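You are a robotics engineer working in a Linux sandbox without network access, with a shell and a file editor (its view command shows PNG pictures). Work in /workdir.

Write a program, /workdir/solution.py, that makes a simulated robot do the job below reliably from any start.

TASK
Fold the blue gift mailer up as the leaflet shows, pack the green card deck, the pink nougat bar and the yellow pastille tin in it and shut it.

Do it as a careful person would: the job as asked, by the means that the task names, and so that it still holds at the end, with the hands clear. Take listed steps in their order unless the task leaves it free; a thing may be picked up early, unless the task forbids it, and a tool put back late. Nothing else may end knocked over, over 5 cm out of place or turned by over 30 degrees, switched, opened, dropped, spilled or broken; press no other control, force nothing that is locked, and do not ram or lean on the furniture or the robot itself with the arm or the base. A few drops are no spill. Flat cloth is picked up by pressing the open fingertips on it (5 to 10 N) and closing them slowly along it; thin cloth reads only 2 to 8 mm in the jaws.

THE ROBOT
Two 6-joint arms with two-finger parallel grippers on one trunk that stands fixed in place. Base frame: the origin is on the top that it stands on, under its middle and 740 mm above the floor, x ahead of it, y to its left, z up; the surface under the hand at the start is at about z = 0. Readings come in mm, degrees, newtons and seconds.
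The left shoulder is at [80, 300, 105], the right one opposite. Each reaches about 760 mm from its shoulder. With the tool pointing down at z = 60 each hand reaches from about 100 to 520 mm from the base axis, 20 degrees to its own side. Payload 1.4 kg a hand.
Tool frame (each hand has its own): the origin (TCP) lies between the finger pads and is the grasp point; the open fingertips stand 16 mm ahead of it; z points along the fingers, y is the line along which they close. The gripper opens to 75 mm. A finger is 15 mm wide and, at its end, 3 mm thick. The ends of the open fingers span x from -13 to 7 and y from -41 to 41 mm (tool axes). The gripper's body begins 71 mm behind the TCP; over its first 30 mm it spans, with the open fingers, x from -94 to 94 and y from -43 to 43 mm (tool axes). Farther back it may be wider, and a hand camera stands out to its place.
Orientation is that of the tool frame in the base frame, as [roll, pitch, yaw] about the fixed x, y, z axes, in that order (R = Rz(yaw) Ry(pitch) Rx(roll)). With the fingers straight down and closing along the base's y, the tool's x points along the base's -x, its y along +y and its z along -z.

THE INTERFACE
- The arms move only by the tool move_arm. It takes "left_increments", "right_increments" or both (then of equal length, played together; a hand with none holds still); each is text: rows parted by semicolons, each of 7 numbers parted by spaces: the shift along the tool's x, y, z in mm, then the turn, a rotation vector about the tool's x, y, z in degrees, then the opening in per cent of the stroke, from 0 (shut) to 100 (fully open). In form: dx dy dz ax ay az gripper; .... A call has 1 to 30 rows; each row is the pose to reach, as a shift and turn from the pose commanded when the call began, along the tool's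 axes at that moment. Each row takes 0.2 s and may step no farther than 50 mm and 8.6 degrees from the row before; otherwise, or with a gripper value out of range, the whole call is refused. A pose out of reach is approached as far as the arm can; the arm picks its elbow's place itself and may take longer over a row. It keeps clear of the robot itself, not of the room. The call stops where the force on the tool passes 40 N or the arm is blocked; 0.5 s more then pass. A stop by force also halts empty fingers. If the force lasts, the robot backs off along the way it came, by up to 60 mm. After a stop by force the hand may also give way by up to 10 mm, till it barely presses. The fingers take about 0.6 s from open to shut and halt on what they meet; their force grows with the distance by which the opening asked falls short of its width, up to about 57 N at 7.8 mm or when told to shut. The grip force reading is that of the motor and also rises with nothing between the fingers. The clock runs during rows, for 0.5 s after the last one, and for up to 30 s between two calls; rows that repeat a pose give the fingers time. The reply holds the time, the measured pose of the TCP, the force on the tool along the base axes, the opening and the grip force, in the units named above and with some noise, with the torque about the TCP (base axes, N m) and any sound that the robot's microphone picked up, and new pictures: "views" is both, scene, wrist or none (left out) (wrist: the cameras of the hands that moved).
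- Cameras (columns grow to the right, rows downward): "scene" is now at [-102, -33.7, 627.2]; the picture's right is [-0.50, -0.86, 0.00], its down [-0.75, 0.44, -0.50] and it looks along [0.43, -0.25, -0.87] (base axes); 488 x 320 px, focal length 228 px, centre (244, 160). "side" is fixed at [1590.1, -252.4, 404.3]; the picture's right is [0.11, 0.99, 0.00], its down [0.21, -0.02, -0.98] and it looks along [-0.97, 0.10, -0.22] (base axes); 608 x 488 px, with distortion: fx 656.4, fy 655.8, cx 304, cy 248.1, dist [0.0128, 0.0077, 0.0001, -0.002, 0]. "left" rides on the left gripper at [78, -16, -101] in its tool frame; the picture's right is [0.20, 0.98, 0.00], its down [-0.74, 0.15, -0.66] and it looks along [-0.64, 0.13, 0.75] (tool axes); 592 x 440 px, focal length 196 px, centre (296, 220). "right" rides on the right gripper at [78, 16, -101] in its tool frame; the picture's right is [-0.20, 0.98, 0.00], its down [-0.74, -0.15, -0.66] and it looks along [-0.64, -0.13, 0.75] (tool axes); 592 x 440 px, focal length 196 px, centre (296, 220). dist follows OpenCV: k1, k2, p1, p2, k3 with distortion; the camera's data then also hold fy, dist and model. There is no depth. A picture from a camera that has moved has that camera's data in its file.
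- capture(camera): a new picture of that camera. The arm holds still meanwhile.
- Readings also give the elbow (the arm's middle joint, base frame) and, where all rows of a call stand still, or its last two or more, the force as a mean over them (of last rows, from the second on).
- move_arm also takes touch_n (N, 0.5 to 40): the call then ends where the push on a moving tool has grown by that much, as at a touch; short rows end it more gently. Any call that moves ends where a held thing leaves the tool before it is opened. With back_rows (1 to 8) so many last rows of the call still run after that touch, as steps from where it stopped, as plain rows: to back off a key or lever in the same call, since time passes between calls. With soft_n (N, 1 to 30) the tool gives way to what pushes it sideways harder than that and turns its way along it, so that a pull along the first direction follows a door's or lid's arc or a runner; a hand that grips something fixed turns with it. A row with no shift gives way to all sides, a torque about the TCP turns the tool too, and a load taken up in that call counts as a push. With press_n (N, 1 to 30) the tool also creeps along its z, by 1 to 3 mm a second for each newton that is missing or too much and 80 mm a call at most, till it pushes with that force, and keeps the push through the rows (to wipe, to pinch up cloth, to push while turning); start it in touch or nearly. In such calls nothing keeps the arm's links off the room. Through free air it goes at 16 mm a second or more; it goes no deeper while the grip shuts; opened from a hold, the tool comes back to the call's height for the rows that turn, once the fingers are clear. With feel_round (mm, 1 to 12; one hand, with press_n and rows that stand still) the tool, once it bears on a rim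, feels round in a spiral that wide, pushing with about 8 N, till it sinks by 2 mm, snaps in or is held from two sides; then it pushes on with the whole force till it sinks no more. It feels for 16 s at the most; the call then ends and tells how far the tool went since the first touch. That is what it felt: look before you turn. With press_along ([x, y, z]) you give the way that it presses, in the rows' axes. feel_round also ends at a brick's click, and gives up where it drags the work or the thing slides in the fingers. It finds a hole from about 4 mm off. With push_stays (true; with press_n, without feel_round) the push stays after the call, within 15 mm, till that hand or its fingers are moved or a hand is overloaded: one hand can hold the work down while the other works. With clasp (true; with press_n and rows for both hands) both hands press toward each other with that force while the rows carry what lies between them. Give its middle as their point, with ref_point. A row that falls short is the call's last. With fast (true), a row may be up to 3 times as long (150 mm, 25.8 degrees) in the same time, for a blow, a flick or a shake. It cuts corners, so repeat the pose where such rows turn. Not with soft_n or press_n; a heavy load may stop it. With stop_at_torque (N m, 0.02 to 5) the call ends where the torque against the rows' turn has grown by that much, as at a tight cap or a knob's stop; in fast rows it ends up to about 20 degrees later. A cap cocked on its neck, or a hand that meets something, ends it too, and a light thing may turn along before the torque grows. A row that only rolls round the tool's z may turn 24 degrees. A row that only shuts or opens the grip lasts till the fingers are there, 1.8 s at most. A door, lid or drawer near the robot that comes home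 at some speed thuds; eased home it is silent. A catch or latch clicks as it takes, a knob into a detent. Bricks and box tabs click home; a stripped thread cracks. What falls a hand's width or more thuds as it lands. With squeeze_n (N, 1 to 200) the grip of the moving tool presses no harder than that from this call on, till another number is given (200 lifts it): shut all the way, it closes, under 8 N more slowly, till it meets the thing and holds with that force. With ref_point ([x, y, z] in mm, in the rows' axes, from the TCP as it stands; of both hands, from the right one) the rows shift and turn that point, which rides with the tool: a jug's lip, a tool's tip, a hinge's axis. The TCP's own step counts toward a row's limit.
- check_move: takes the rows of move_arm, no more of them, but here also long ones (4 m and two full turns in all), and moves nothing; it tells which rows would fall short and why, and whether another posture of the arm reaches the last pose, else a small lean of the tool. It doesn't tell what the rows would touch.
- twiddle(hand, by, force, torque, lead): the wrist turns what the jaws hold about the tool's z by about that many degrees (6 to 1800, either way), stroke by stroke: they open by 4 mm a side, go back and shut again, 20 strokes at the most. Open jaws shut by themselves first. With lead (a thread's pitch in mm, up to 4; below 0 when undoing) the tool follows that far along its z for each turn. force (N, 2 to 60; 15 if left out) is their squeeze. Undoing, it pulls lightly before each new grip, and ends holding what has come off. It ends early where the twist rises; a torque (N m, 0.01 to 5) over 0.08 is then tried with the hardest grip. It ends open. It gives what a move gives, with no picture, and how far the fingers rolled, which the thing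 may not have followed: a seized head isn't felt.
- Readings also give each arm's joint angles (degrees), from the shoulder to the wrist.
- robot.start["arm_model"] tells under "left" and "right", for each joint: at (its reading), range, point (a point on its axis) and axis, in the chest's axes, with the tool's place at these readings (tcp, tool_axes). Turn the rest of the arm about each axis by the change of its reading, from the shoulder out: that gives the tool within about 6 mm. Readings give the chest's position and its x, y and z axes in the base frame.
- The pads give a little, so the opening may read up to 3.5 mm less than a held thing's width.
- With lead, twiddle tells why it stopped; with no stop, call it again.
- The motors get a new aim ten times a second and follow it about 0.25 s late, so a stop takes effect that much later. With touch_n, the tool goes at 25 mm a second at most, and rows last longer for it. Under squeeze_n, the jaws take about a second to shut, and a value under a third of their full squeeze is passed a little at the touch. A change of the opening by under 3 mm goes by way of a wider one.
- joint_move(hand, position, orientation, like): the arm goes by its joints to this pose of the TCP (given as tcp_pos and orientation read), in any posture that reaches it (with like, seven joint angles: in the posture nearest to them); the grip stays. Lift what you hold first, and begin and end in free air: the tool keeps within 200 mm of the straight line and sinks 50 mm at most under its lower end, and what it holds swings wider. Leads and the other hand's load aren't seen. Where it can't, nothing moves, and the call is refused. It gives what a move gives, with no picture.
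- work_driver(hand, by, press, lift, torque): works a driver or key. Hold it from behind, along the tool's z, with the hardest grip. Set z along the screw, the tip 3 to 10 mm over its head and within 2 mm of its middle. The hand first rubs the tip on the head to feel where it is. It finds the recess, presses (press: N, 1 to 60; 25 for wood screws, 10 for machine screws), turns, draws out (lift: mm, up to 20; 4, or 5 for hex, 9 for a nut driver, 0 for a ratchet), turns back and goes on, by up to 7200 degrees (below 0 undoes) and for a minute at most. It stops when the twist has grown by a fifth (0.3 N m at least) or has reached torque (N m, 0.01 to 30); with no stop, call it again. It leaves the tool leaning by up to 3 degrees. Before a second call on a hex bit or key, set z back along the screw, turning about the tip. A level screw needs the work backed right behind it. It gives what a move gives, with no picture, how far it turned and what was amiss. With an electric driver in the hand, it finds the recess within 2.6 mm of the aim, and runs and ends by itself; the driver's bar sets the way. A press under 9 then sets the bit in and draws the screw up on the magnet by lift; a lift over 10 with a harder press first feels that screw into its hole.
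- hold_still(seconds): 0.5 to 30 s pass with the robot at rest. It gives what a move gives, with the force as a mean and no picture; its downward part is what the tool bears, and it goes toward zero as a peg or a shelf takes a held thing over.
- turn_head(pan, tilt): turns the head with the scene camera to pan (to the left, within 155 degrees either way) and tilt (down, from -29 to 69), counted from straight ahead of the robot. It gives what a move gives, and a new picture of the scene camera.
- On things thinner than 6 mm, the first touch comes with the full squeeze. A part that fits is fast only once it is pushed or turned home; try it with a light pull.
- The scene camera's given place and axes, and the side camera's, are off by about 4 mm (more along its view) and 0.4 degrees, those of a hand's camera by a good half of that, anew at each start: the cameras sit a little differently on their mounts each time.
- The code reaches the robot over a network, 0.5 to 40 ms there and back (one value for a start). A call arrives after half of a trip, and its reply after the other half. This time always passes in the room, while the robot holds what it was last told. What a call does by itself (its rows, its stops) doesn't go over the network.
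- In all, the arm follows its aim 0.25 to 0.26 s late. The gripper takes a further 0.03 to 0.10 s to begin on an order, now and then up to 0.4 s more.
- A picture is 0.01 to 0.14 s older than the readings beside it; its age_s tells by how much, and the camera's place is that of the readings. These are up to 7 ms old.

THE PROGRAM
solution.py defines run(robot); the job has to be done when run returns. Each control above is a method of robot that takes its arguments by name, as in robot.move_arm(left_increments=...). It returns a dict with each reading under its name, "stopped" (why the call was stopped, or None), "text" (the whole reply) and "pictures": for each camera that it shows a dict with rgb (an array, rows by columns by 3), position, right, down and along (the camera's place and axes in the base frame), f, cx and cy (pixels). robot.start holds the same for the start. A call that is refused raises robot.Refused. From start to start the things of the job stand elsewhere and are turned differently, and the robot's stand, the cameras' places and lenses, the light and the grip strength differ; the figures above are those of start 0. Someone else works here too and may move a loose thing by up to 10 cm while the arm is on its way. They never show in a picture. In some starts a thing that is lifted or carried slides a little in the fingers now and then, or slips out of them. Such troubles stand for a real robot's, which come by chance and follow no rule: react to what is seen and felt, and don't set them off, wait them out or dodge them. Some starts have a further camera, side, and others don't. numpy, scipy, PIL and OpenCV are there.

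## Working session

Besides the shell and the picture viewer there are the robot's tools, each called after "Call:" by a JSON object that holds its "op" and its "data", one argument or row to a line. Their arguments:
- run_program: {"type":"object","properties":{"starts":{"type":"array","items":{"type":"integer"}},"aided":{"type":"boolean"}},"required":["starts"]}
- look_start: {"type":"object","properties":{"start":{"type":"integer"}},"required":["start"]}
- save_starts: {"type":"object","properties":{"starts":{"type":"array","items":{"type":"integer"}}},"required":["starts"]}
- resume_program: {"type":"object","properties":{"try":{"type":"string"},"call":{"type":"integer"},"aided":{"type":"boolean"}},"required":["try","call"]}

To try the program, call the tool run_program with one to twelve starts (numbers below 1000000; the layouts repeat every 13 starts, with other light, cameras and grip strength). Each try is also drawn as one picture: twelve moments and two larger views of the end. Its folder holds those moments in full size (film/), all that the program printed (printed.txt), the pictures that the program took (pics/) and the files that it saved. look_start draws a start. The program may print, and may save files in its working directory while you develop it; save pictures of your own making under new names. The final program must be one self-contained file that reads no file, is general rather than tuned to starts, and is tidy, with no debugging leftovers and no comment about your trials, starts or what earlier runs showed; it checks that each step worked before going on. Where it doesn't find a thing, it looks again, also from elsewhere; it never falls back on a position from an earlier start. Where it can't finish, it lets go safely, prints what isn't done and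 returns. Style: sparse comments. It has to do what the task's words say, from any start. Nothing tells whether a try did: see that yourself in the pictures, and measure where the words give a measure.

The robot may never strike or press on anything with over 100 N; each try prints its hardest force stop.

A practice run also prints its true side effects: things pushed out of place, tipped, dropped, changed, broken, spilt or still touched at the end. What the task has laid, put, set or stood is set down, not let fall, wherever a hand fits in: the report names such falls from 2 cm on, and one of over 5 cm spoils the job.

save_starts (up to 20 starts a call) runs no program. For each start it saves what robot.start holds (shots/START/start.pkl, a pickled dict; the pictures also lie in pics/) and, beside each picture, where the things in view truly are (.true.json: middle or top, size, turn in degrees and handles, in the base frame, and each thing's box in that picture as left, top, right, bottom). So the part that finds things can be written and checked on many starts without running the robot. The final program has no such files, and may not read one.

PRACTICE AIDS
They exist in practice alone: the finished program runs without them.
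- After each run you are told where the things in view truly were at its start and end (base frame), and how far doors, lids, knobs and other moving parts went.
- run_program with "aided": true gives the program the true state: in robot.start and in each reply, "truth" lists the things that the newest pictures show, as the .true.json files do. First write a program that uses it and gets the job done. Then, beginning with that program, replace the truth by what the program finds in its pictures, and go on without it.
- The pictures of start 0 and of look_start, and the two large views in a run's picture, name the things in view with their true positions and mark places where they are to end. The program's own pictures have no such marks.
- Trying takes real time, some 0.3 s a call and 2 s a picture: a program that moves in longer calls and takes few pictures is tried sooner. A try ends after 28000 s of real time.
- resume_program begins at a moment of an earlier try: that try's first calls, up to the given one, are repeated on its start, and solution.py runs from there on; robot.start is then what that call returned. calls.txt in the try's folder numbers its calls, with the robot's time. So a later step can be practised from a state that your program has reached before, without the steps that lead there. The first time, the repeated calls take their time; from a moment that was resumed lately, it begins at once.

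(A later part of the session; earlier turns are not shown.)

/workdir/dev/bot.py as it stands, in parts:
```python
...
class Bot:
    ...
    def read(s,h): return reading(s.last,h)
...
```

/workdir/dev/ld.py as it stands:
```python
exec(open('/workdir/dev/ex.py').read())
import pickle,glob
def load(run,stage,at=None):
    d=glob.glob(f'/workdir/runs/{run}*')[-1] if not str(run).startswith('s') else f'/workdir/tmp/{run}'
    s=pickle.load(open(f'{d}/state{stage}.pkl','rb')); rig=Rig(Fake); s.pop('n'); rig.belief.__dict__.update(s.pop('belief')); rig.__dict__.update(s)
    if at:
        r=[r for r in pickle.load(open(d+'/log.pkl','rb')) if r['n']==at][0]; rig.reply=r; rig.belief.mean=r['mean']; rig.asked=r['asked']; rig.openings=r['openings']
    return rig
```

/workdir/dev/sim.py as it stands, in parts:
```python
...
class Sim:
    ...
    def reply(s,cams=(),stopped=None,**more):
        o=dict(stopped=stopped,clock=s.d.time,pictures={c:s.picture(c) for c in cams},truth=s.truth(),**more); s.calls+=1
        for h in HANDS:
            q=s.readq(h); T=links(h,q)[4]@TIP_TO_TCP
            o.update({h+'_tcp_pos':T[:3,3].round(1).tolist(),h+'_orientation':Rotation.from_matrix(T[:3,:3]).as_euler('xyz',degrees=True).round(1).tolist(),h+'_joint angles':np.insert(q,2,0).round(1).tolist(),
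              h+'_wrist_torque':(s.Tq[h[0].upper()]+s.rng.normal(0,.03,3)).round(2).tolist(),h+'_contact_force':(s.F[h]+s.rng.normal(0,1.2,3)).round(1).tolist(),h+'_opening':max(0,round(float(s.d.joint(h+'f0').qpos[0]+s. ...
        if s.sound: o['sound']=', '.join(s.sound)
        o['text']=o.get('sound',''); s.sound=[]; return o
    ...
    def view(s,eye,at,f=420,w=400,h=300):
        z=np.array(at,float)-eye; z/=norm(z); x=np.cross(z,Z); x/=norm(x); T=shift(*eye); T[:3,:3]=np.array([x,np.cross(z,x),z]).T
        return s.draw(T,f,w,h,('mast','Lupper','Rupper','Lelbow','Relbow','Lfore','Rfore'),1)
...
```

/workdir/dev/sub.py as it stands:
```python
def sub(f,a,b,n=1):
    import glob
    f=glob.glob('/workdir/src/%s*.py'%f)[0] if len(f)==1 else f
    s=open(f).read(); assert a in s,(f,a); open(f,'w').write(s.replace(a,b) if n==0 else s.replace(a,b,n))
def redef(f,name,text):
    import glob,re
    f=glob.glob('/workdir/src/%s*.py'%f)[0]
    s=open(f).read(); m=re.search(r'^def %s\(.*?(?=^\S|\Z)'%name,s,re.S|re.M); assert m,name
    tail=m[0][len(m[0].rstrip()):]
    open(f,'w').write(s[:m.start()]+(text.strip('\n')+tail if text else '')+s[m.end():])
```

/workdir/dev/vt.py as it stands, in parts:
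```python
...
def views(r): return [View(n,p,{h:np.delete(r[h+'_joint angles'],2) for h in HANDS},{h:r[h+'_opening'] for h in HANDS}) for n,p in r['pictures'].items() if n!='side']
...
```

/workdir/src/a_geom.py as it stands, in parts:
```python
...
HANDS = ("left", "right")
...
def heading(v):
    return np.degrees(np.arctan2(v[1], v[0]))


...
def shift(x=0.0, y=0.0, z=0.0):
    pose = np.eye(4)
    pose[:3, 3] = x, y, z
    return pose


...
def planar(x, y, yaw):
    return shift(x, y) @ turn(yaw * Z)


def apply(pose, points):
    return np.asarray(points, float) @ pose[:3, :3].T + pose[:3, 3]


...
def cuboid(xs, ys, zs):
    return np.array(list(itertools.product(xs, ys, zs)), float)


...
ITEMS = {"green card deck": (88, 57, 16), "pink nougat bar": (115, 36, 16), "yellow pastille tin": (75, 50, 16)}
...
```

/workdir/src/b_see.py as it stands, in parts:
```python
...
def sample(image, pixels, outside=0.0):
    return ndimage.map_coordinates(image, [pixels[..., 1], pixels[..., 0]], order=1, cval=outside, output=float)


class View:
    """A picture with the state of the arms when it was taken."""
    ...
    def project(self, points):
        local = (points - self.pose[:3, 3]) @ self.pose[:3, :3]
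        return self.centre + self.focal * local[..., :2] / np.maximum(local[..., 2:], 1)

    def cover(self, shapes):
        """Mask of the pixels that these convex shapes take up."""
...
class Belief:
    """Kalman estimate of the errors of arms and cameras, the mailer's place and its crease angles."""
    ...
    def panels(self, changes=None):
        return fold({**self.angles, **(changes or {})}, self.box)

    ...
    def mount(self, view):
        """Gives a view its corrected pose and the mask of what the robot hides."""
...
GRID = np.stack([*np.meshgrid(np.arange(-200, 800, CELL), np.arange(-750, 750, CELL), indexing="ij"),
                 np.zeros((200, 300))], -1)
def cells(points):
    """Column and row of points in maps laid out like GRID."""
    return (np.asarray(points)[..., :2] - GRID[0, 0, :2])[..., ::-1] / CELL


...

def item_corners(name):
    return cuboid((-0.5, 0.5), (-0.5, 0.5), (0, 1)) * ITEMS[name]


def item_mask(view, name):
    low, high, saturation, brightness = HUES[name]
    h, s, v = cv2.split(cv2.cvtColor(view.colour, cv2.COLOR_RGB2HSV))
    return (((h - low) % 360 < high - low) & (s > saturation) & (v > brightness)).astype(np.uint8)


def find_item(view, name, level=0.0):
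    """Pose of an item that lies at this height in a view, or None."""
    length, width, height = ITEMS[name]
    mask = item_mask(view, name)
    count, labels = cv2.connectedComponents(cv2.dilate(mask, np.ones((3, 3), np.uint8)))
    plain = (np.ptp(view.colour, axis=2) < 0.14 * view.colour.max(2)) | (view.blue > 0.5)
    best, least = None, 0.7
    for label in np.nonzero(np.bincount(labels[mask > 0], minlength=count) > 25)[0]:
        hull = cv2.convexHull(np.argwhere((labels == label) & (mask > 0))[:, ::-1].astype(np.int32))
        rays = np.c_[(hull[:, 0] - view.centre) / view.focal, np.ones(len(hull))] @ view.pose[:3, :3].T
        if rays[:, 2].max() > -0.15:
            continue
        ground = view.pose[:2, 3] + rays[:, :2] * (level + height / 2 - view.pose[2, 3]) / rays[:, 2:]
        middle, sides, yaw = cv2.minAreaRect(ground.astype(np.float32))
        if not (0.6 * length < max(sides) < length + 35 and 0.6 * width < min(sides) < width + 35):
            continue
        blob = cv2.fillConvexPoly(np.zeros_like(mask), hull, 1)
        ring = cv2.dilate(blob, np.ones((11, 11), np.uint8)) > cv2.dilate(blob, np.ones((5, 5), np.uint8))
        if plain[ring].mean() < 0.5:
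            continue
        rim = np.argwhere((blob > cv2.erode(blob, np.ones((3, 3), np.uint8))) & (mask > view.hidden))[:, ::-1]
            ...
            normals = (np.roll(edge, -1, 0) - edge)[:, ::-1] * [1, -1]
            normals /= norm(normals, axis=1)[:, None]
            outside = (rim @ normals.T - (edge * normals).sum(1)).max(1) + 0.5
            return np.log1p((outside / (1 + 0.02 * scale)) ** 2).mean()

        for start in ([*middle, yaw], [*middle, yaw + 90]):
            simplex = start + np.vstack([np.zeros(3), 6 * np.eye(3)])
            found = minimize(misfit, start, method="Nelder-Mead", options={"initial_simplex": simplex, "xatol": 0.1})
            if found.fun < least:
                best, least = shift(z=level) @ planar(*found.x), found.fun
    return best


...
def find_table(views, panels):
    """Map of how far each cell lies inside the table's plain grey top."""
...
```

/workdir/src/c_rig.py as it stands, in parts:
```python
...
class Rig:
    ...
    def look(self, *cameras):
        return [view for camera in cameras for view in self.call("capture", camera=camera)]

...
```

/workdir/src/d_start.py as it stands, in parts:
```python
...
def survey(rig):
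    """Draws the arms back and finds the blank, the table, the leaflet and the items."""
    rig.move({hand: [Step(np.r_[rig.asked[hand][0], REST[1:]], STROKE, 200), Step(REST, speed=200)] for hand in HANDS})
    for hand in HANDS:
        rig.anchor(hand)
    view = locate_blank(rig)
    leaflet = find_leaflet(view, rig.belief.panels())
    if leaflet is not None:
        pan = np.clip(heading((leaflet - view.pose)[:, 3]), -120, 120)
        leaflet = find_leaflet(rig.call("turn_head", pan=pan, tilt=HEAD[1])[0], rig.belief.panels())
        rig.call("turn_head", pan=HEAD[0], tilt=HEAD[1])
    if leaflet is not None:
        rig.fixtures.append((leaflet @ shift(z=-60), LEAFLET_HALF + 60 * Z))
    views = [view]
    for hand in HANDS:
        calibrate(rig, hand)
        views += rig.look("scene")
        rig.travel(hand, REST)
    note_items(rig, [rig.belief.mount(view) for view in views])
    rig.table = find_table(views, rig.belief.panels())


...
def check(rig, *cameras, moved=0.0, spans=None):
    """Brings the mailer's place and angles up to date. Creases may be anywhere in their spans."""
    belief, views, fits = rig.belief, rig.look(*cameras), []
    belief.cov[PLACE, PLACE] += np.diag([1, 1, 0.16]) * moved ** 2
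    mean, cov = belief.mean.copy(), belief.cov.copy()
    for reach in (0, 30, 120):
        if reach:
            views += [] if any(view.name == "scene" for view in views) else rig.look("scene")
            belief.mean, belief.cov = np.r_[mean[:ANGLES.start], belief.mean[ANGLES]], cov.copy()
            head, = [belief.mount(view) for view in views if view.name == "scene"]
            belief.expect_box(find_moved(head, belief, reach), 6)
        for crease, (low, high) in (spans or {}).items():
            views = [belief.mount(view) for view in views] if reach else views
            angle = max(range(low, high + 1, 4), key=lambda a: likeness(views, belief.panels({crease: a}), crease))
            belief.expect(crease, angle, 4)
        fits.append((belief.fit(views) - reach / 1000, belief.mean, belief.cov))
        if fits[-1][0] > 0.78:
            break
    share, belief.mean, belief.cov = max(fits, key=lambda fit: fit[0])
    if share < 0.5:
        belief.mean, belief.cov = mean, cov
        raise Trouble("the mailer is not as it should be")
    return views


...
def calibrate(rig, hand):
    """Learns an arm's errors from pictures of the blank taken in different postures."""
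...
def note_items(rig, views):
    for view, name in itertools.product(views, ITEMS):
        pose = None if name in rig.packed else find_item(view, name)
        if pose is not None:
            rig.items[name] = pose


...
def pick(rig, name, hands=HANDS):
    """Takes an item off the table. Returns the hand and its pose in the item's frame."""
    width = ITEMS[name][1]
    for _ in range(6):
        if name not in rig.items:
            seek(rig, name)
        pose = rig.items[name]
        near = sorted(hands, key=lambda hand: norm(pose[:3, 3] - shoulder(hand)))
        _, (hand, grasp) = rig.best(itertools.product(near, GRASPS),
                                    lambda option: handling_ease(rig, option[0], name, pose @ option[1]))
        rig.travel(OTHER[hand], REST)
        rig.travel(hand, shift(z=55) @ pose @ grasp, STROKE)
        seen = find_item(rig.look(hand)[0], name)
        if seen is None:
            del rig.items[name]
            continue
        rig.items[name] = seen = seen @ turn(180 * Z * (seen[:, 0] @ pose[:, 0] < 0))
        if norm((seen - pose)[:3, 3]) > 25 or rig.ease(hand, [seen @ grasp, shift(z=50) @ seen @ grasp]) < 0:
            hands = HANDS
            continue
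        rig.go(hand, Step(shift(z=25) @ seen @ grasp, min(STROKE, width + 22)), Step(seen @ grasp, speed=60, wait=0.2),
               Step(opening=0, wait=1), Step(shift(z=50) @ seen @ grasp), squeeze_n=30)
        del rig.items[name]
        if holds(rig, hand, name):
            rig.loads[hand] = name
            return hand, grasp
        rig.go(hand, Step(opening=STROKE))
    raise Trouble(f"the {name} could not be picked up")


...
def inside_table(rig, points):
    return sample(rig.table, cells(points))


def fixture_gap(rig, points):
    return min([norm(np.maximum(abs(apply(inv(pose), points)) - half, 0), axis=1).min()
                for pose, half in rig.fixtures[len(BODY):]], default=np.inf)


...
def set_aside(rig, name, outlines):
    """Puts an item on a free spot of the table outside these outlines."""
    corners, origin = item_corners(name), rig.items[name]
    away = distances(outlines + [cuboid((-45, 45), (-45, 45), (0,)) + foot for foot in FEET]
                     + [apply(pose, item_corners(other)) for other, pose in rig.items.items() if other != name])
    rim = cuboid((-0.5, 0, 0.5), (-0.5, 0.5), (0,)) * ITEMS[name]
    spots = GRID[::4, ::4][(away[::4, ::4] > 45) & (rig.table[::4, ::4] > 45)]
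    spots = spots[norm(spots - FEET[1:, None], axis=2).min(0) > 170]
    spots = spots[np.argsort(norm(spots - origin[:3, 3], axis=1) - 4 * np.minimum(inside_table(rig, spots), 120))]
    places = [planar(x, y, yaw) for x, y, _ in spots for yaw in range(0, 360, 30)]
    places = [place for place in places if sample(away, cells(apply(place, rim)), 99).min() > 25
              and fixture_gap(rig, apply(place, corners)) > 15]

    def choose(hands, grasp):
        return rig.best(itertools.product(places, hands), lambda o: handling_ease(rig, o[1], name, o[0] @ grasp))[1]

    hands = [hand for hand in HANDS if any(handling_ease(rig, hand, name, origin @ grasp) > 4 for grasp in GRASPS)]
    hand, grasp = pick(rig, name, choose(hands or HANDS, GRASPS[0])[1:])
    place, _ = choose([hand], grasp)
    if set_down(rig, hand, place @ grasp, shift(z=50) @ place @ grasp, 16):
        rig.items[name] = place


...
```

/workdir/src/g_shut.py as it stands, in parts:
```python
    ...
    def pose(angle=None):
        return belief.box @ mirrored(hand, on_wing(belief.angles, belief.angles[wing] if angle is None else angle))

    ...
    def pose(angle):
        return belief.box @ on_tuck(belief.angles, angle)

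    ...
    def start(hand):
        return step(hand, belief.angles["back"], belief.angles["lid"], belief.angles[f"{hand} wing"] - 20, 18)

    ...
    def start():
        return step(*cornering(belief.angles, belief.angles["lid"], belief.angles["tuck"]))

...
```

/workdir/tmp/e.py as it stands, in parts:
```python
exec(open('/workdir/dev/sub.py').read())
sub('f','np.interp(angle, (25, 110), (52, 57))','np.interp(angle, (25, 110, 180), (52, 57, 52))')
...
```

Call:
{"op": "resume_program", "data": {
  "try": "069_start3",
  "call": 324,
  "aided": true
}}

```text
start 3: the program ran to its end; ended at 633 s after 26 calls; force stops 1, the hardest at 43 N; side effects: none; picture: runs/070_start3/film.png
truly, at the start (base frame, mm): blue gift mailer middle [184.0, 52.0, 2.0], turned -112.0 degrees; green card deck middle [422.0, 190.0, 8.0], turned 55.0 degrees; blue gift mailer inside top [188.0, 50.0, 3.0], turned -112.0 degrees; pink nougat bar middle [229.0, -412.0, 8.0], turned 85.0 degrees; yellow pastille tin middle [254.0, -214.0, 8.0], turned 125.0 degrees; mailer leaflet middle [428.0, -342.0, 133.0], turned -94.0 degrees; blue gift mailer left inner wall middle [262.0, 246.0, 2.0], turned to 0.0 degrees (shut 90.0, open 0.0); blue gift mailer left wall top middle [248.0, 209.0, 2.0], turned to 0.0 degrees (shut 90.0, open 0.0); blue gift mailer right lid wing middle [309.0, -116.0, 2.0], turned to 0.0 degrees (shut 90.0, open 0.0); blue gift mailer left back ear middle [309.0, 124.0, 2.0], turned to 0.0 degrees (shut 90.0, open 0.0); blue gift mailer left outer wall middle [233.0, 172.0, 2.0], turned to -0.0 degrees (shut 90.0, open 0.0); blue gift mailer left lid wing middle [391.0, 86.0, 2.0], turned to 0.0 degrees (shut 90.0, open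 0.0); blue gift mailer right back ear middle [224.0, -87.0, 2.0], turned to 0.0 degrees (shut 90.0, open 0.0); blue gift mailer right inner wall middle [106.0, -142.0, 2.0], turned to 0.0 degrees (shut 90.0, open 0.0); blue gift mailer right wall top middle [121.0, -106.0, 2.0], turned to 0.0 degrees (shut 90.0, open 0.0); blue gift mailer left front ear middle [144.0, 191.0, 2.0], turned to -0.0 degrees (shut 90.0, open 0.0)
truly, at the end (base frame, mm): blue gift mailer middle [227.0, -35.0, 2.0], turned -100.0 degrees; green card deck middle [424.0, 365.0, 8.0], turned 120.0 degrees; blue gift mailer inside top [231.0, -35.0, 3.0], turned -100.0 degrees; pink nougat bar middle [229.0, -412.0, 8.0], turned 85.0 degrees; yellow pastille tin middle [73.0, -467.0, 8.0], turned 0.0 degrees; mailer leaflet middle [428.0, -342.0, 133.0], turned -94.0 degrees; blue gift mailer right lid wing middle [275.0, -154.0, 126.0], turned to 0.6 degrees (shut 90.0, open 0.0); blue gift mailer right wall top middle [212.0, -124.0, 75.0], turned to 87.6 degrees (shut 90.0, open 0.0); blue gift mailer right outer wall middle [211.0, -127.0, 38.0], turned to 89.6 degrees (shut 90.0, open 0.0); oak napkin tray middle [210.0, 635.0, 18.0], turned -90.0 degrees; blue gift mailer right inner wall middle [213.0, -120.0, 39.0], turned to 91.8 degrees (shut 90.0, open 0.0); blue gift mailer right front ear middle [180.0, -118.0, 38.0], turned to 89.4 degrees (shut 90.0, open 0.0); blue gift mailer lid middle [294.0, -46.0, 126.0], turned to -0.3 degrees (shut 90.0, open 0.0); blue gift mailer tuck flap middle [303.0, -48.0, 211.0], turned to 1.0 degrees (shut 90.0, open 0.0); blue gift mailer back wall middle [284.0, -45.0, 38.0], turned to 83.8 degrees (shut 90.0, open 0.0); blue gift mailer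 front wall middle [171.0, -25.0, 38.0], turned to 85.6 degrees (shut 90.0, open 0.0)
truly, parts that move: blue gift mailer left inner wall turns from 90 (shut) to 0 (open) degrees: 0 at the start, 0 to 109.5 on the way, 89.5 at the end; blue gift mailer left wall top turns from 90 (shut) to 0 (open) degrees: 0 at the start, 0 to 90.1 on the way, 89.9 at the end; blue gift mailer right lid wing turns from 90 (shut) to 0 (open) degrees: 0 at the start, 0 to 0.6 on the way, 0.6 at the end; blue gift mailer left back ear turns from 90 (shut) to 0 (open) degrees: 0 at the start, 0 to 94.7 on the way, 89.4 at the end; blue gift mailer left outer wall turns from 90 (shut) to 0 (open) degrees: -0 at the start, -0 to 90.8 on the way, 89.6 at the end; blue gift mailer left lid wing turns from 90 (shut) to 0 (open) degrees: 0 at the start, -1.2 to 0 on the way, -1.2 at the end; blue gift mailer right back ear turns from 90 (shut) to 0 (open) degrees: 0 at the start, 0 to 89.5 on the way, 89.4 at the end; blue gift mailer right inner wall turns from 90 (shut) to 0 (open) degrees: 0 at the start, 0 to 91.8 on the way, 91.8 at the end
failed
```

```bash
cd /workdir && ./so 070 12 60 250; ls runs/070_start3/pics | grep png | tr '\n' ' '; cat dev/mont.py
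```

```text
== 12 set the mailer between the hands
== done 12 call 324 t592 cpu0
== 13 pack the green card deck
> pack green card deck call 324 t592
 > pick green card deck call 324 t592
 m 325 t598 r d[-2 0 -5] F[0 0 0] o33.7 | 227 -35 2 -100 0 F86 B84 lfe89 lbe89 lo90 lt90 li90 rfe89 rt88
 m 327 t604 l d[0 1 -3] F[1 1 0] o75.0 | 227 -35 2 -100 0 rbe89 ro90 ri92
 > seek green card deck call 329 t605
 m 330 t608 l d[0 1 -1] F[1 1 2] o75.0 | 227 -35 2 -100 0
 m 331 t609 r d[0 0 0] F[-1 0 0] o74.6 | 227 -35 2 -100 0
 m 333 t612 l d[1 -1 0] F[0 1 1] o75.0 | 227 -35 2 -100 0
 > seek green card deck call 334 t612
 m 335 t615 l d[1 1 -1] F[-2 0 -3] o75.0 | 227 -35 2 -100 0
 m 337 t617 l d[0 1 1] F[0 0 1] o75.0 | 227 -35 2 -100 0
 > seek green card deck call 338 t617
 m 339 t620 l d[0 2 2] F[-1 0 -1] o75.0 | 227 -35 2 -100 0
 m 341 t622 l d[-2 0 0] F[1 1 2] o75.0 | 227 -35 2 -100 0
 > seek green card deck call 342 t622
 m 343 t625 l d[3 -1 0] F[-1 0 -2] o75.0 | 227 -35 2 -100 0
 m 345 t628 l d[1 0 1] F[0 1 1] o75.0 | 227 -35 2 -100 0
 > seek green card deck call 346 t628
 m 347 t630 l d[-2 0 0] F[1 0 0] o75.0 | 227 -35 2 -100 0
 m 349 t633 l d[0 2 1] F[0 1 0] o75.0 | 227 -35 2 -100 0
FAILED ['run:2154', '<lambda>:2073', 'pack:1902', 'pick:1104'] Trouble('the green card deck could not be picked up')
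end t633.0 {} box [229.2 -30.3 -98.3] err [2.2 4.7 1.7] z2 t0 F 84/86 B 84/84 rw 6/1
items ([424.0, 365.0, 8.0], 120.0, 0) ([229.0, -412.0, 8.0], 85.0, 0) ([73.0, -467.0, 8.0], 0.0, 0)
377_right.png 383_left.png 386_scene.png 388_left.png 390_scene.png 392_left.png 394_scene.png 396_left.png 398_scene.png 400_left.png 402_scene.png 404_left.png import sys,cv2,numpy as np
# usage: mont.py out cols scale files...   (wrist pictures are turned upright)
out,cols,sc=sys.argv[1],int(sys.argv[2]),float(sys.argv[3])
ims=[]
for f in sys.argv[4:]:
    crop=None
    if '@' in f: f,c=f.split('@'); crop=list(map(int,c.split(',')))
    im=cv2.imread(f)
    if f.endswith(('_left.png','_right.png')): im=im[::-1,::-1].copy()
    if crop: im=im[crop[1]:crop[3],crop[0]:crop[2]]
    im=cv2.resize(im,None,fx=sc,fy=sc,interpolation=cv2.INTER_CUBIC if sc>1 else cv2.INTER_AREA)
    cv2.putText(im,f.split('/')[-1][:-4],(3,14),0,0.5,(0,0,255),1); ims.append(im)
H=max(i.shape[0] for i in ims);W=max(i.shape[1] for i in ims)
ims=[cv2.copyMakeBorder(i,0,H-i.shape[0],0,W-i.shape[1],0) for i in ims]
while len(ims)%cols: ims.append(ims[0]*0)
cv2.imwrite(out,np.vstack([np.hstack(ims[i:i+cols]) for i in range(0,len(ims),cols)]))
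```

```bash
cd /workdir && rm -f tmp/a.png; python dev/mont.py tmp/a.png 2 1 runs/070_start3/pics/383_left.png runs/070_start3/pics/386_scene.png
```

```text
(no output)
```

View /workdir/tmp/a.png

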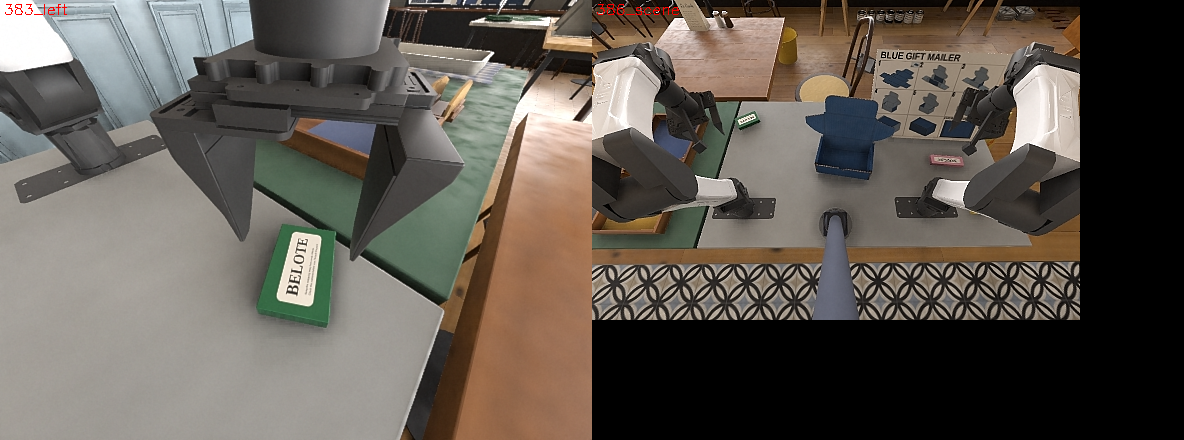

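```bash
cd /workdir && python - <<'E'
exec(open('dev/sub.py').read())
sub('b','def item_mask(view, name):','def item_mask(view, name, purity=1.0):')
sub('b','(s > saturation)','(s > purity * saturation)')
sub('b','''def find_item(view, name, level=0.0):
    """Pose of an item that lies at this height in a view, or None."""
    length, width, height = ITEMS[name]
    mask = item_mask(view, name)
''','''def find_item(view, name):
    """Pose of an item on the table in a view, or None. A purer colour parts it from things of like hue."""
    poses = (match_item(view, name, item_mask(view, name, purity)) for purity in (1, 1.5, 2.1, 0.7))
    return next((pose for pose in poses if pose is not None), None)


def match_item(view, name, mask):
    length, width, height = ITEMS[name]
''')
sub('b','(level + height / 2 - view','(height / 2 - view')
sub('b','shift(z=level) @ planar(*found.x)','planar(*found.x)')
E
cat >> dev/ld.py <<'E'
def views_at(run,stage,n):
    rig=load(run,stage,n); r=rig.reply; st=[{h:f(h) for h in HANDS} for f in(rig.joints,rig.width)]
    return rig,[rig.belief.mount(View(k,p,*st,r['more']['loads'])) for k,p in r['pictures'].items()]
E
python - <<'E'
exec(open('/workdir/dev/ld.py').read())
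for n in (329,334,338):
    rig,(v,)=views_at('070',13,n)
    print([ (lambda p:None if p is None else (p[:2,3],round(heading(p[:,0]))))(match_item(v,'green card deck',item_mask(v,'green card deck',k))) for k in (.7,1,1.5,2.1)])
E
./mk 12 20 069_start3 moves=1
```

```text
[None, None, (array([423.3, 372. ]), 120), (array([423.3, 374.6]), 119)]
[None, None, None, None]
[None, None, None, None]
resume at call 324
```

```bash
cd /workdir && rm -f tmp/a.png; python - <<'E'
exec(open('/workdir/dev/ld.py').read())
rig,(v,)=views_at('070',13,334)
h,s,vv=cv2.split(cv2.cvtColor(v.colour,cv2.COLOR_RGB2HSV)); m=item_mask(v,'green card deck')
d=v.cover([apply(planar(424,370,120),item_corners('green card deck'))])
for k in (m&d,m>cv2.dilate(d,np.ones((15,15)))): print([np.percentile(c[k>0],[5,25,50,75,95]).round(2).tolist() for c in(h,s,vv)])
ims=[v.rgb[...,::-1].astype(np.uint8),np.dstack([item_mask(v,'green card deck',k)*255 for k in(1,1.5,2.1)])]
cv2.imwrite('tmp/a.png',np.hstack([i[::-1,::-1][100:400,150:500] for i in ims]))
E
```

```text
Traceback (most recent call last):
  File "<stdin>", line 5, in <module>
IndexError: index -1 is out of bounds for axis 0 with size 0
```

View /workdir/tmp/a.png

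```text
The path /workdir/tmp/a.png does not exist. Please provide a valid path.
```

```bash
cd /workdir && rm -f tmp/a.png; python - <<'E'
exec(open('/workdir/dev/ld.py').read())
rig,(v,)=views_at('070',13,334); print(v.name,rig.pose('left')[:3,3],rig.reply['more']['items'].get('green card deck'))
ims=[v.rgb[...,::-1].astype(np.uint8),np.dstack([item_mask(v,'green card deck',k)*255 for k in(1,1.5,2.1)])]
cv2.imwrite('tmp/a.png',np.hstack([i[::-2,::-2] for i in ims]))
rig,(v,)=views_at('070',13,332); print(v.name,[ (lambda p:None if p is None else (p[:2,3],round(heading(p[:,0]))))(match_item(v,'green card deck',item_mask(v,'green card deck',k))) for k in (.7,1,1.5,2.1)])
E
```

```text
left [-12.2 453.3  60.3] [[  1.    0.    0.   -3.2]
 [ -0.    1.    0.  453.9]
 [  0.    0.    1.    0. ]
 [  0.    0.    0.    1. ]]
scene [None, (array([ -3.2, 453.9]), -2), None, None]
```

View /workdir/tmp/a.png

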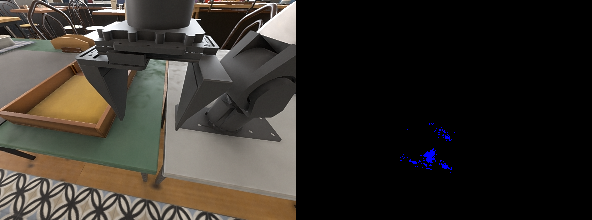

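```bash
cd /workdir && cat dev/vt.py; ls shots | tr '\n' ' '; ls dev; grep -n "def find_table" -A22 src/b_see.py
```

```text
import pickle,sys,time,glob,json
for f in sorted(glob.glob('/workdir/src/*.py')): exec(compile(open(f).read(),f,'exec'))
np.set_printoptions(precision=1,suppress=True,linewidth=220)
def views(r): return [View(n,p,{h:np.delete(r[h+'_joint angles'],2) for h in HANDS},{h:r[h+'_opening'] for h in HANDS}) for n,p in r['pictures'].items() if n!='side']
def overlay(B,v,k=1):
    im=v.rgb[...,::-1].astype(np.uint8).copy(); im[cv2.morphologyEx(v.hidden,cv2.MORPH_GRADIENT,np.ones((2,2)))>0]=(0,255,255)
    im=cv2.resize(im,None,fx=k,fy=k); px,n,*_=B.contour(v)
    if len(px):
        for p,f in zip(px,B.edge_offsets(v,px,n,np.full(len(px),2.5))[1]): cv2.circle(im,tuple(np.round((p+.5)*k-.5).astype(int)),1,(0,255,0) if f else (0,0,255),-1)
    return im if v.name=='scene' else im[::-1,::-1].copy()
def mont(ims,cols,out='/workdir/tmp/a.png',k=1):
    H=max(i.shape[0] for i in ims);W=max(i.shape[1] for i in ims); ims=[cv2.copyMakeBorder(i,0,H-i.shape[0],0,W-i.shape[1],0) for i in ims]
    while len(ims)%cols: ims.append(ims[0]*0)
    cv2.imwrite(out,cv2.resize(np.vstack([np.hstack(ims[i:i+cols]) for i in range(0,len(ims),cols)]),None,fx=k,fy=k,interpolation=cv2.INTER_AREA))
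0 1 10 11 12 2 3 4 5 6 7 8 9 bot.py
cl.py
dry.py
e1.py
e10.py
e2.py
e3.py
e4.py
e5.py
e6.py
e7.py
e8.py
e9.py
ex.py
kin.py
ld.py
leaf4.pkl
lg.py
lib0.py
mont.py
p1.py
p2.py
rel.py
sim.py
srch.py
sub.py
t1.py
t2.py
t3.py
t4.py
t5.py
t6.py
t7.py
t8.py
t9.py
tab.py
trace.py
vis0.py
vt.py
x3.py
x_arms.py
x_creep.py
x_p.py
x_seat.py
x_wall.py
421:def find_table(views, panels):
422-    """Map of how far each cell lies inside the table's plain grey top."""
423-    top = np.zeros(GRID.shape[:2], bool)
424-    for view in views:
425-        colours, seen = view.colours_at(GRID, view.colour)
426-        smooth = ndimage.morphological_gradient(np.log(colours.mean(2) + 5), 3) < 0.12
427-        top |= ndimage.binary_opening(seen & smooth & (np.ptp(colours, axis=2) < 0.08 * colours.max(2)), np.ones((5, 5)))
428-    card = sample(views[0].card(panels), views[0].project(GRID)) > 0
429-    labels, _ = ndimage.label(top | ndimage.binary_dilation(card, iterations=6))
430-    top &= np.isin(labels, labels[card | (norm(GRID, axis=2) < 150)])
431-    hull = cv2.convexHull(np.argwhere(top | card)[:, ::-1].astype(np.int32))
432-    return CELL * ndimage.distance_transform_edt(cv2.fillConvexPoly(np.zeros(labels.shape, np.uint8), hull, 1))
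```

Call:
{"op": "save_starts", "data": {
  "starts": [13,14,15,16,17,18,19,20,21,22,23,24,25,26,27,28,29,30,31,32]
}}

```text
shots/13: start.pkl, pics/000_scene.true.json, pics/000_right.true.json, pics/000_left.true.json, pics/000_side.true.json
shots/14: start.pkl, pics/000_scene.true.json, pics/000_right.true.json, pics/000_left.true.json, pics/000_side.true.json
shots/15: start.pkl, pics/000_scene.true.json, pics/000_right.true.json, pics/000_left.true.json, pics/000_side.true.json
shots/16: start.pkl, pics/000_scene.true.json, pics/000_right.true.json, pics/000_left.true.json, pics/000_side.true.json
shots/17: start.pkl, pics/000_scene.true.json, pics/000_right.true.json, pics/000_left.true.json, pics/000_side.true.json
shots/18: start.pkl, pics/000_scene.true.json, pics/000_right.true.json, pics/000_left.true.json, pics/000_side.true.json
shots/19: start.pkl, pics/000_scene.true.json, pics/000_right.true.json, pics/000_left.true.json, pics/000_side.true.json
shots/20: start.pkl, pics/000_scene.true.json, pics/000_right.true.json, pics/000_left.true.json, pics/000_side.true.json
shots/21: start.pkl, pics/000_scene.true.json, pics/000_right.true.json, pics/000_left.true.json, pics/000_side.true.json
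shots/22: start.pkl, pics/000_scene.true.json, pics/000_right.true.json, pics/000_left.true.json, pics/000_side.true.json
shots/23: start.pkl, pics/000_scene.true.json, pics/000_right.true.json, pics/000_left.true.json, pics/000_side.true.json
shots/24: start.pkl, pics/000_scene.true.json, pics/000_right.true.json, pics/000_left.true.json, pics/000_side.true.json
shots/25: start.pkl, pics/000_scene.true.json, pics/000_right.true.json, pics/000_left.true.json, pics/000_side.true.json
shots/26: start.pkl, pics/000_scene.true.json, pics/000_right.true.json, pics/000_left.true.json, pics/000_side.true.json
shots/27: start.pkl, pics/000_scene.true.json, pics/000_right.true.json, pics/000_left.true.json, pics/000_side.true.json
shots/28: start.pkl, pics/000_scene.true.json, pics/000_right.true.json, pics/000_left.true.json, pics/000_side.true.json
shots/29: start.pkl, pics/000_scene.true.json, pics/000_right.true.json, pics/000_left.true.json, pics/000_side.true.json
shots/30: start.pkl, pics/000_scene.true.json, pics/000_right.true.json, pics/000_left.true.json, pics/000_side.true.json
shots/31: start.pkl, pics/000_scene.true.json, pics/000_right.true.json, pics/000_left.true.json, pics/000_side.true.json
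shots/32: start.pkl, pics/000_scene.true.json, pics/000_right.true.json, pics/000_left.true.json, pics/000_side.true.json
```

```bash
cd /workdir && python - <<'E'
exec(open('dev/sub.py').read())
redef('b','find_item','''
def find_item(view, name):
    """Pose of an item on the table in a view, or None. A purer colour parts it from things of like hue."""
    finds = [find for purity in (0.7, 1, 1.5, 2.1) for find in match_item(view, name, item_mask(view, name, purity))]
    return min(finds + [(ITEM_MISFIT, None)], key=lambda find: find[0])[1]
''')
sub('b','''def match_item(view, name, mask):
''','''def match_item(view, name, mask):
    """Misfits and poses for the patches of a mask that might be the item with its light label."""
''')
sub('b',"    best, least = None, 0.7\n","")
sub('b','''            if found.fun < least:
                best, least = planar(*found.x), found.fun
    return best
''','''            pose = planar(*found.x)
            label = view.project(apply(pose, cuboid(np.linspace(-0.25, 0.25, 7), (-0.12, 0, 0.12), (1,)) * ITEMS[name]))
            whole = view.cover([apply(pose, item_corners(name))]) > view.hidden
            yield found.fun, pose, sample(mask, label).mean(), (whole > blob).sum() / (whole.sum() + 1), plain[ring].mean()
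''')
sub('b','''

def item_corners''','''ITEM_MISFIT = 0.7


def item_corners''')
sub('b','60)}\n\nITEM','60)}\nITEM') if '60)}\n\nITEM' in open('src/b_see.py').read() else None
E
cat > dev/items.py <<'E'
exec(open('/workdir/dev/ld.py').read())
def cases():
    for k in range(33):
        r=pickle.load(open(f'shots/{k}/start.pkl','rb')); T={}
        for kk in range(k%13,33,13):
            for f in glob.glob(f'shots/{kk}/pics/*.true.json'):
                for t in json.load(open(f))['things']:
                    if t['name'] in ITEMS: T[t['name']]=t
        B=Belief()
        for v in views(r): yield f's{k}',B.mount(v),T
    for d in sorted(glob.glob('runs/*/log.pkl')):
        if int(d[5:8]) not in RUNS: continue
        T={}; B=Belief()
        for r in pickle.load(open(d,'rb')):
            T.update({t['name']:t for t in r.get('truth') or [] if t['name'] in ITEMS})
            if len(r['mean'])==len(B.mean): B.mean=r['mean']
            for v in views(r):
                v.loads=r.get('more',{}).get('loads',{}); yield d[5:8]+'_%d'%r['n'],B.mount(v),dict(T)
E
cat > tmp/t.py <<'E'
exec(open('/workdir/dev/items.py').read()); RUNS=(24,25,26,27,35,48,70)
R=[]
for tag,v,T in cases():
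    for n in ITEMS:
        if n not in T: continue
        c=T[n]['centre']; px=v.project(apply(planar(c[0],c[1],T[n]['yaw']),item_corners(n))); vis=(sample(v.hidden,px,1)==0).mean()
        F=[(p,f[0],*f[2:],norm(f[1][:2,3]-c[:2]),norm(v.pose[:3,3]-c),*f[1][:2,3]) for p in (.7,1,1.5,2.1) for f in match_item(v,n,item_mask(v,n,p))]
        R.append((tag,v.name,n,vis,F))
pickle.dump(R,open('tmp/R.pkl','wb'))
E
time python tmp/t.py; python - <<'E'
import pickle,numpy as np
np.set_printoptions(precision=2,suppress=True,linewidth=200)
R=pickle.load(open('/workdir/tmp/R.pkl','rb'))
for n in ('green','pink','yellow'):
  for cam in ('scene','wrist'):
    G=[];Bd=[];miss=0;tot=0
    for tag,c,nn,vis,F in R:
        if not nn.startswith(n) or (c=='scene')!=(cam=='scene'): continue
        ok=[f for f in F if f[5]<15+.12*f[6]*(cam=='wrist')]
        if ok: G.append(min(ok,key=lambda f:f[1]+f[2]+f[3])[:6])
        tot+=vis==1; miss+=vis==1 and not ok
        Bd+=[f[:6] for f in F if f[5]>30+.2*f[6]*(cam=='wrist') and f[1]<.7]
    print(n,cam,'found',len(G),'missed',miss,'of',tot,'false',len(Bd)); print(np.percentile(G,[50,95,100],axis=0))
    if Bd: print('bad',np.array(sorted(Bd,key=lambda f:f[1]+f[2]+f[3])[:4]))
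E
```

```text
green scene found 29 missed 14 of 38 false 23
[[ 0.7   0.08  0.    0.08  1.    5.82]
 [ 0.88  0.12  0.    0.14  1.   10.49]
 [ 1.5   0.14  0.    0.15  1.   11.28]]
bad [[  1.     0.19   0.41   0.38   0.54 503.78]
 [  1.     0.23   0.44   0.39   0.54 503.91]
 [  0.7    0.27   0.17   0.66   0.92  34.54]
 [  1.     0.29   0.1    0.71   0.93  36.08]]
green wrist found 64 missed 5 of 53 false 4
[[ 0.7   0.15  0.    0.05  1.    7.78]
 [ 1.5   0.93  0.    0.59  1.   30.3 ]
 [ 2.1   1.46  0.35  0.75  1.   63.42]]
bad [[  0.7    0.53   0.05   0.02   0.62 171.71]
 [  0.7    0.53   0.05   0.02   0.62 171.74]
 [  0.7    0.66   0.46   0.43   0.67 290.5 ]
 [  0.7    0.48   0.66   0.49   0.67 282.99]]
pink scene found 63 missed 0 of 31 false 12
[[ 1.5   0.09  0.    0.07  1.    5.81]
 [ 1.5   0.2   0.23  0.13  1.   11.23]
 [ 1.5   0.22  0.28  0.14  1.   14.61]]
bad [[ 0.7   0.07  0.42  0.13  1.   45.49]
 [ 1.5   0.3   0.27  0.12  0.97 47.91]
 [ 1.    0.42  0.32  0.11  1.   50.63]
 [ 0.7   0.49  0.37  0.11  1.   54.05]]
pink wrist found 22 missed 2 of 9 false 0
[[ 1.5   0.14  0.    0.02  1.   10.42]
 [ 2.1   0.48  0.    0.32  1.   18.75]
 [ 2.1   0.48  0.    0.51  1.   29.99]]
yellow scene found 53 missed 0 of 41 false 12
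[[ 1.    0.12  0.    0.03  1.    4.79]
 [ 1.5   0.2   0.01  0.11  1.    9.69]
 [ 1.5   0.22  0.03  0.21  1.   11.35]]
bad [[  2.1    0.06   0.1    0.01   0.55 336.91]
 [  2.1    0.07   0.16   0.09   0.55 340.91]
 [  0.7    0.24   0.     0.63   0.71 824.38]
 [  0.7    0.26   0.     0.66   0.71 825.31]]
yellow wrist found 29 missed 0 of 12 false 2
[[ 1.    0.07  0.    0.02  1.    6.56]
 [ 2.1   0.34  0.    0.05  1.   24.5 ]
 [ 2.1   0.47  0.    0.11  1.   24.8 ]]
bad [[   0.7     0.56    0.09    0.81    0.62 2047.69]
 [   0.7     0.55    0.12    0.81    0.62 2045.4 ]]
real	1m33.058s
user	1m32.625s
sys	0m1.564s
```

```bash
cd /workdir && rm -f tmp/a.png; python - <<'E'
exec(open('/workdir/dev/ld.py').read())
R=pickle.load(open('/workdir/tmp/R.pkl','rb'))
print([(tag,c[0],nn[0]) for tag,c,nn,vis,F in R if vis==1 and not [f for f in F if f[5]<15+.12*f[6]*(c!='scene')]])
print([(tag,c[0],nn[0]) for tag,c,nn,vis,F in R if [f for f in F if f[5]>30+.2*f[6]*(c!='scene') and sum(f[1:4])+1-f[4]<1.1]])
rig,(v,)=views_at('070',13,332)
h,s,vv=cv2.split(cv2.cvtColor(v.colour,cv2.COLOR_RGB2HSV))
print(h[113:128:2,146:170:2].round()); print(s[113:128:2,146:170:2].round(2)*100)
ims=[v.rgb[...,::-1].astype(np.uint8),np.dstack([item_mask(v,'green card deck',k)*255 for k in(.7,1.5)]+[v.hidden*255])]
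cv2.imwrite('tmp/a.png',cv2.resize(np.hstack([i[90:160,110:200] for i in ims]),None,fx=4,fy=4,interpolation=0))
E
```

```text
[('035_101', 's', 'g'), ('035_102', 'r', 'g'), ('035_120', 's', 'g'), ('035_122', 'r', 'g'), ('048_143', 'r', 'g'), ('048_146', 's', 'g'), ('048_147', 'r', 'g'), ('048_149', 'l', 'p'), ('048_154', 's', 'g'), ('048_156', 'l', 'p'), ('048_168', 's', 'g'), ('048_171', 'r', 'g'), ('048_176', 's', 'g'), ('048_179', 's', 'g'), ('048_183', 's', 'g'), ('048_190', 's', 'g'), ('070_332', 's', 'g'), ('070_336', 's', 'g'), ('070_340', 's', 'g'), ('070_344', 's', 'g'), ('070_348', 's', 'g')]
[('s1', 's', 'y'), ('s3', 's', 'p'), ('s16', 's', 'p'), ('027_63', 's', 'p'), ('027_71', 'l', 'g')]
[[205. 212. 205. 187. 167. 154. 144. 148. 144. 158. 200. 216.]
 [189. 172. 157. 147. 142. 145. 153. 171. 154. 145. 177. 207.]
 [151. 143. 138. 163. 155. 137.  69.  69. 170. 144. 157. 197.]
 [147. 150. 160. 167.  49. 114. 172. 185. 149. 146. 148. 184.]
 [158.  71.  91. 175. 176. 152. 146. 147. 144. 136. 131. 170.]
 [141. 161. 178. 147. 144. 146. 142. 135. 129. 131. 160. 200.]
 [145. 145. 143. 144. 137. 129. 125. 136. 145. 161. 216. 201.]
 [151. 142. 134. 128. 119. 128. 153. 113.  77.  73. 147. 198.]]
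[[ 6.  5.  5.  7. 11. 18. 24. 21. 25. 14.  6.  6.]
 [ 7.  9. 15. 23. 23. 13.  7.  3.  9. 23.  8.  5.]
 [19. 25. 19.  8.  5.  2.  3.  3.  6. 24. 16.  5.]
 [17.  7.  3.  2.  3.  1.  5.  9. 21. 31. 25.  6.]
 [ 9.  2.  2.  2.  6. 14. 25. 32. 37. 50. 49.  6.]
 [18.  6.  8. 20. 29. 32. 41. 53. 43. 17.  6.  4.]
 [29. 27. 33. 36. 50. 51. 33. 13.  5.  2.  2.  2.]
 [22. 38. 53. 44. 25.  8.  3.  1.  1.  1.  1.  2.]]
```

View /workdir/tmp/a.png

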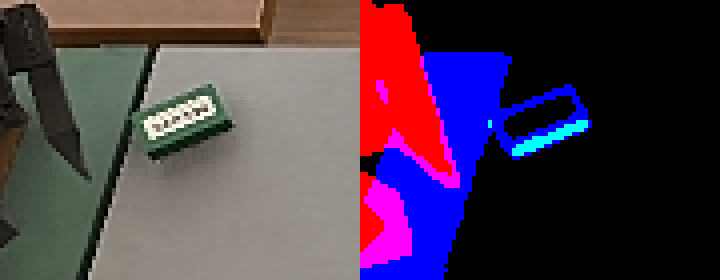

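```bash
cd /workdir && python - <<'E'
exec(open('dev/sub.py').read())
redef('b','find_item','''
def find_item(view, name, table):
    """Pose of an item on the table in a view, or None. A purer colour parts it from things of like hue."""
    top = view.cover([GRID[(table > 0) & (table < 10)][::3]])
    masks = [item_mask(view, name, purity) for purity in (0.7, 1, 1.5, 2.1)]
    finds = [(misfit, pose) for mask in masks + [masks[0] & top] for misfit, pose in match_item(view, name, mask)
             if sample(table, cells(apply(pose, item_corners(name)))).any()]
    return min(finds + [(1.0, None)], key=lambda find: find[0])[1]
''')
sub('b',"ITEM_MISFIT = 0.7\n","")
sub('b',"yield found.fun, pose, sample(mask, label).mean(), (whole > blob).sum() / (whole.sum() + 1), plain[ring].mean()",
"""bare = (whole > blob).sum() / (whole.sum() + 1)
            yield found.fun + sample(mask, label).mean() + bare + 1 - plain[ring].mean(), pose""")
sub('d','''    note_items(rig, [rig.belief.mount(view) for view in views])
    rig.table = find_table(views, rig.belief.panels())
''','''    rig.table = find_table([rig.belief.mount(view) for view in views], rig.belief.panels())
    note_items(rig, [rig.belief.mount(view) for view in close + views])
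''')
sub('d','''    views = [view]
    for hand in HANDS:
        calibrate(rig, hand)
''','''    views, close = [view], []
    for hand in HANDS:
        close += calibrate(rig, hand)
''')
sub('d','''        note_items(rig, [rig.belief.mount(view) for view in views])
''','''    return views
''')
sub('d',"find_item(view, name)","find_item(view, name, rig.table)")
sub('d',"find_item(rig.look(hand)[0], name)","find_item(rig.look(hand)[0], name, rig.table)")
sub('d','''              and fixture_gap(rig, apply(place, corners)) > 15]
''','''              and fixture_gap(rig, apply(place, corners)) > 15]
    places.sort(key=lambda place: inside_table(rig, apply(place, rim)).min() < 30)
''')
E
grep -n "HUES = " -A5 src/b_see.py
python - <<'E'
exec(open('/workdir/dev/ld.py').read())
for n in (329,332,336):
    rig,(v,)=views_at('070',13,n); t=time.time()
    print([(lambda p:None if p is None else (p[:2,3],round(heading(p[:,0]))))(find_item(v,k,rig.table)) for k in ITEMS],time.time()-t)
print(inside_table(rig,np.array([[424,365,0]])))
E
./mk 12 20 069_start3 moves=1
```

```text
333:HUES = {"green card deck": (115, 172, 0.22, 25), "pink nougat bar": (322, 362, 0.14, 60),
334-        "yellow pastille tin": (39, 64, 0.3, 60)}
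335-
336-
337-def item_corners(name):
338-    return cuboid((-0.5, 0.5), (-0.5, 0.5), (0, 1)) * ITEMS[name]
[(array([423.3, 372. ]), 120), None, None] 0.507897138595581
[(array([423.5, 372.8]), -58), (array([ 234.4, -406. ]), -95), None] 0.354933500289917
[(array([423.5, 372.8]), -58), (array([ 234.4, -406.2]), 86), None] 0.3507657051086426
[55.]
resume at call 324
```

Call:
{"op": "resume_program", "data": {
  "try": "069_start3",
  "call": 324,
  "aided": true
}}

```text
start 3: the program ran to its end; ended at 663 s after 35 calls; force stops 0; side effects: none; picture: runs/072_start3/film.png
truly, at the start (base frame, mm): blue gift mailer middle [184.0, 52.0, 2.0], turned -112.0 degrees; green card deck middle [422.0, 190.0, 8.0], turned 55.0 degrees; blue gift mailer inside top [188.0, 50.0, 3.0], turned -112.0 degrees; pink nougat bar middle [229.0, -412.0, 8.0], turned 85.0 degrees; yellow pastille tin middle [254.0, -214.0, 8.0], turned 125.0 degrees; mailer leaflet middle [428.0, -342.0, 133.0], turned -94.0 degrees; blue gift mailer left inner wall middle [262.0, 246.0, 2.0], turned to 0.0 degrees (shut 90.0, open 0.0); blue gift mailer left wall top middle [248.0, 209.0, 2.0], turned to 0.0 degrees (shut 90.0, open 0.0); blue gift mailer right lid wing middle [309.0, -116.0, 2.0], turned to 0.0 degrees (shut 90.0, open 0.0); blue gift mailer left back ear middle [309.0, 124.0, 2.0], turned to 0.0 degrees (shut 90.0, open 0.0); blue gift mailer left outer wall middle [233.0, 172.0, 2.0], turned to -0.0 degrees (shut 90.0, open 0.0); blue gift mailer left lid wing middle [391.0, 86.0, 2.0], turned to 0.0 degrees (shut 90.0, open 0.0); blue gift mailer right back ear middle [224.0, -87.0, 2.0], turned to 0.0 degrees (shut 90.0, open 0.0); blue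 gift mailer right inner wall middle [106.0, -142.0, 2.0], turned to 0.0 degrees (shut 90.0, open 0.0); blue gift mailer right wall top middle [121.0, -106.0, 2.0], turned to 0.0 degrees (shut 90.0, open 0.0); blue gift mailer left front ear middle [144.0, 191.0, 2.0], turned to -0.0 degrees (shut 90.0, open 0.0)
truly, at the end (base frame, mm): blue gift mailer middle [232.0, -36.0, 2.0], turned -99.0 degrees; green card deck middle [238.0, -35.0, 11.0], turned -99.0 degrees; blue gift mailer inside top [236.0, -36.0, 3.0], turned -99.0 degrees; pink nougat bar middle [237.0, -36.0, 27.0], turned 80.0 degrees; yellow pastille tin middle [73.0, -467.0, 8.0], turned 0.0 degrees; oak napkin tray middle [210.0, 635.0, 18.0], turned -90.0 degrees; blue gift mailer left lid wing middle [317.0, 60.0, 126.0], turned to -1.2 degrees (shut 90.0, open 0.0); blue gift mailer left wall top middle [247.0, 53.0, 75.0], turned to 89.8 degrees (shut 90.0, open 0.0); blue gift mailer left front ear middle [214.0, 59.0, 39.0], turned to 89.4 degrees (shut 90.0, open 0.0); blue gift mailer left outer wall middle [247.0, 56.0, 38.0], turned to 89.6 degrees (shut 90.0, open 0.0); blue gift mailer left inner wall middle [246.0, 49.0, 39.0], turned to 89.6 degrees (shut 90.0, open 0.0); blue gift mailer left back ear middle [280.0, 47.0, 39.0], turned to 89.4 degrees (shut 90.0, open 0.0); blue gift mailer right front ear middle [185.0, -119.0, 39.0], turned to 89.4 degrees (shut 90.0, open 0.0); blue gift mailer right outer wall middle [217.0, -128.0, 38.0], turned to 89.6 degrees (shut 90.0, open 0.0); blue gift mailer right wall top middle [217.0, -125.0, 75.0], turned to 87.5 degrees (shut 90.0, open 0.0); mailer leaflet middle [428.0, -342.0, 133.0], turned -94.0 degrees
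truly, parts that move: blue gift mailer left inner wall turns from 90 (shut) to 0 (open) degrees: 0 at the start, 0 to 89.6 on the way, 89.6 at the end; blue gift mailer left wall top turns from 90 (shut) to 0 (open) degrees: 0 at the start, 0 to 89.9 on the way, 89.8 at the end; blue gift mailer right lid wing turns from 90 (shut) to 0 (open) degrees: 0 at the start, 0 to 0.6 on the way, 0.6 at the end; blue gift mailer left back ear turns from 90 (shut) to 0 (open) degrees: 0 at the start, 0 to 89.4 on the way, 89.4 at the end; blue gift mailer left outer wall turns from 90 (shut) to 0 (open) degrees: -0 at the start, -0 to 89.6 on the way, 89.6 at the end; blue gift mailer left lid wing turns from 90 (shut) to 0 (open) degrees: 0 at the start, -1.2 to 0 on the way, -1.2 at the end; blue gift mailer right back ear turns from 90 (shut) to 0 (open) degrees: 0 at the start, 0 to 89.4 on the way, 89.4 at the end; blue gift mailer right inner wall turns from 90 (shut) to 0 (open) degrees: 0 at the start, 0 to 91.9 on the way, 91.9 at the end
failed
```

```bash
cd /workdir && ./so 071 12 130 180
```

```text
ls: cannot access 'runs/071*/out.txt': No such file or directory
```

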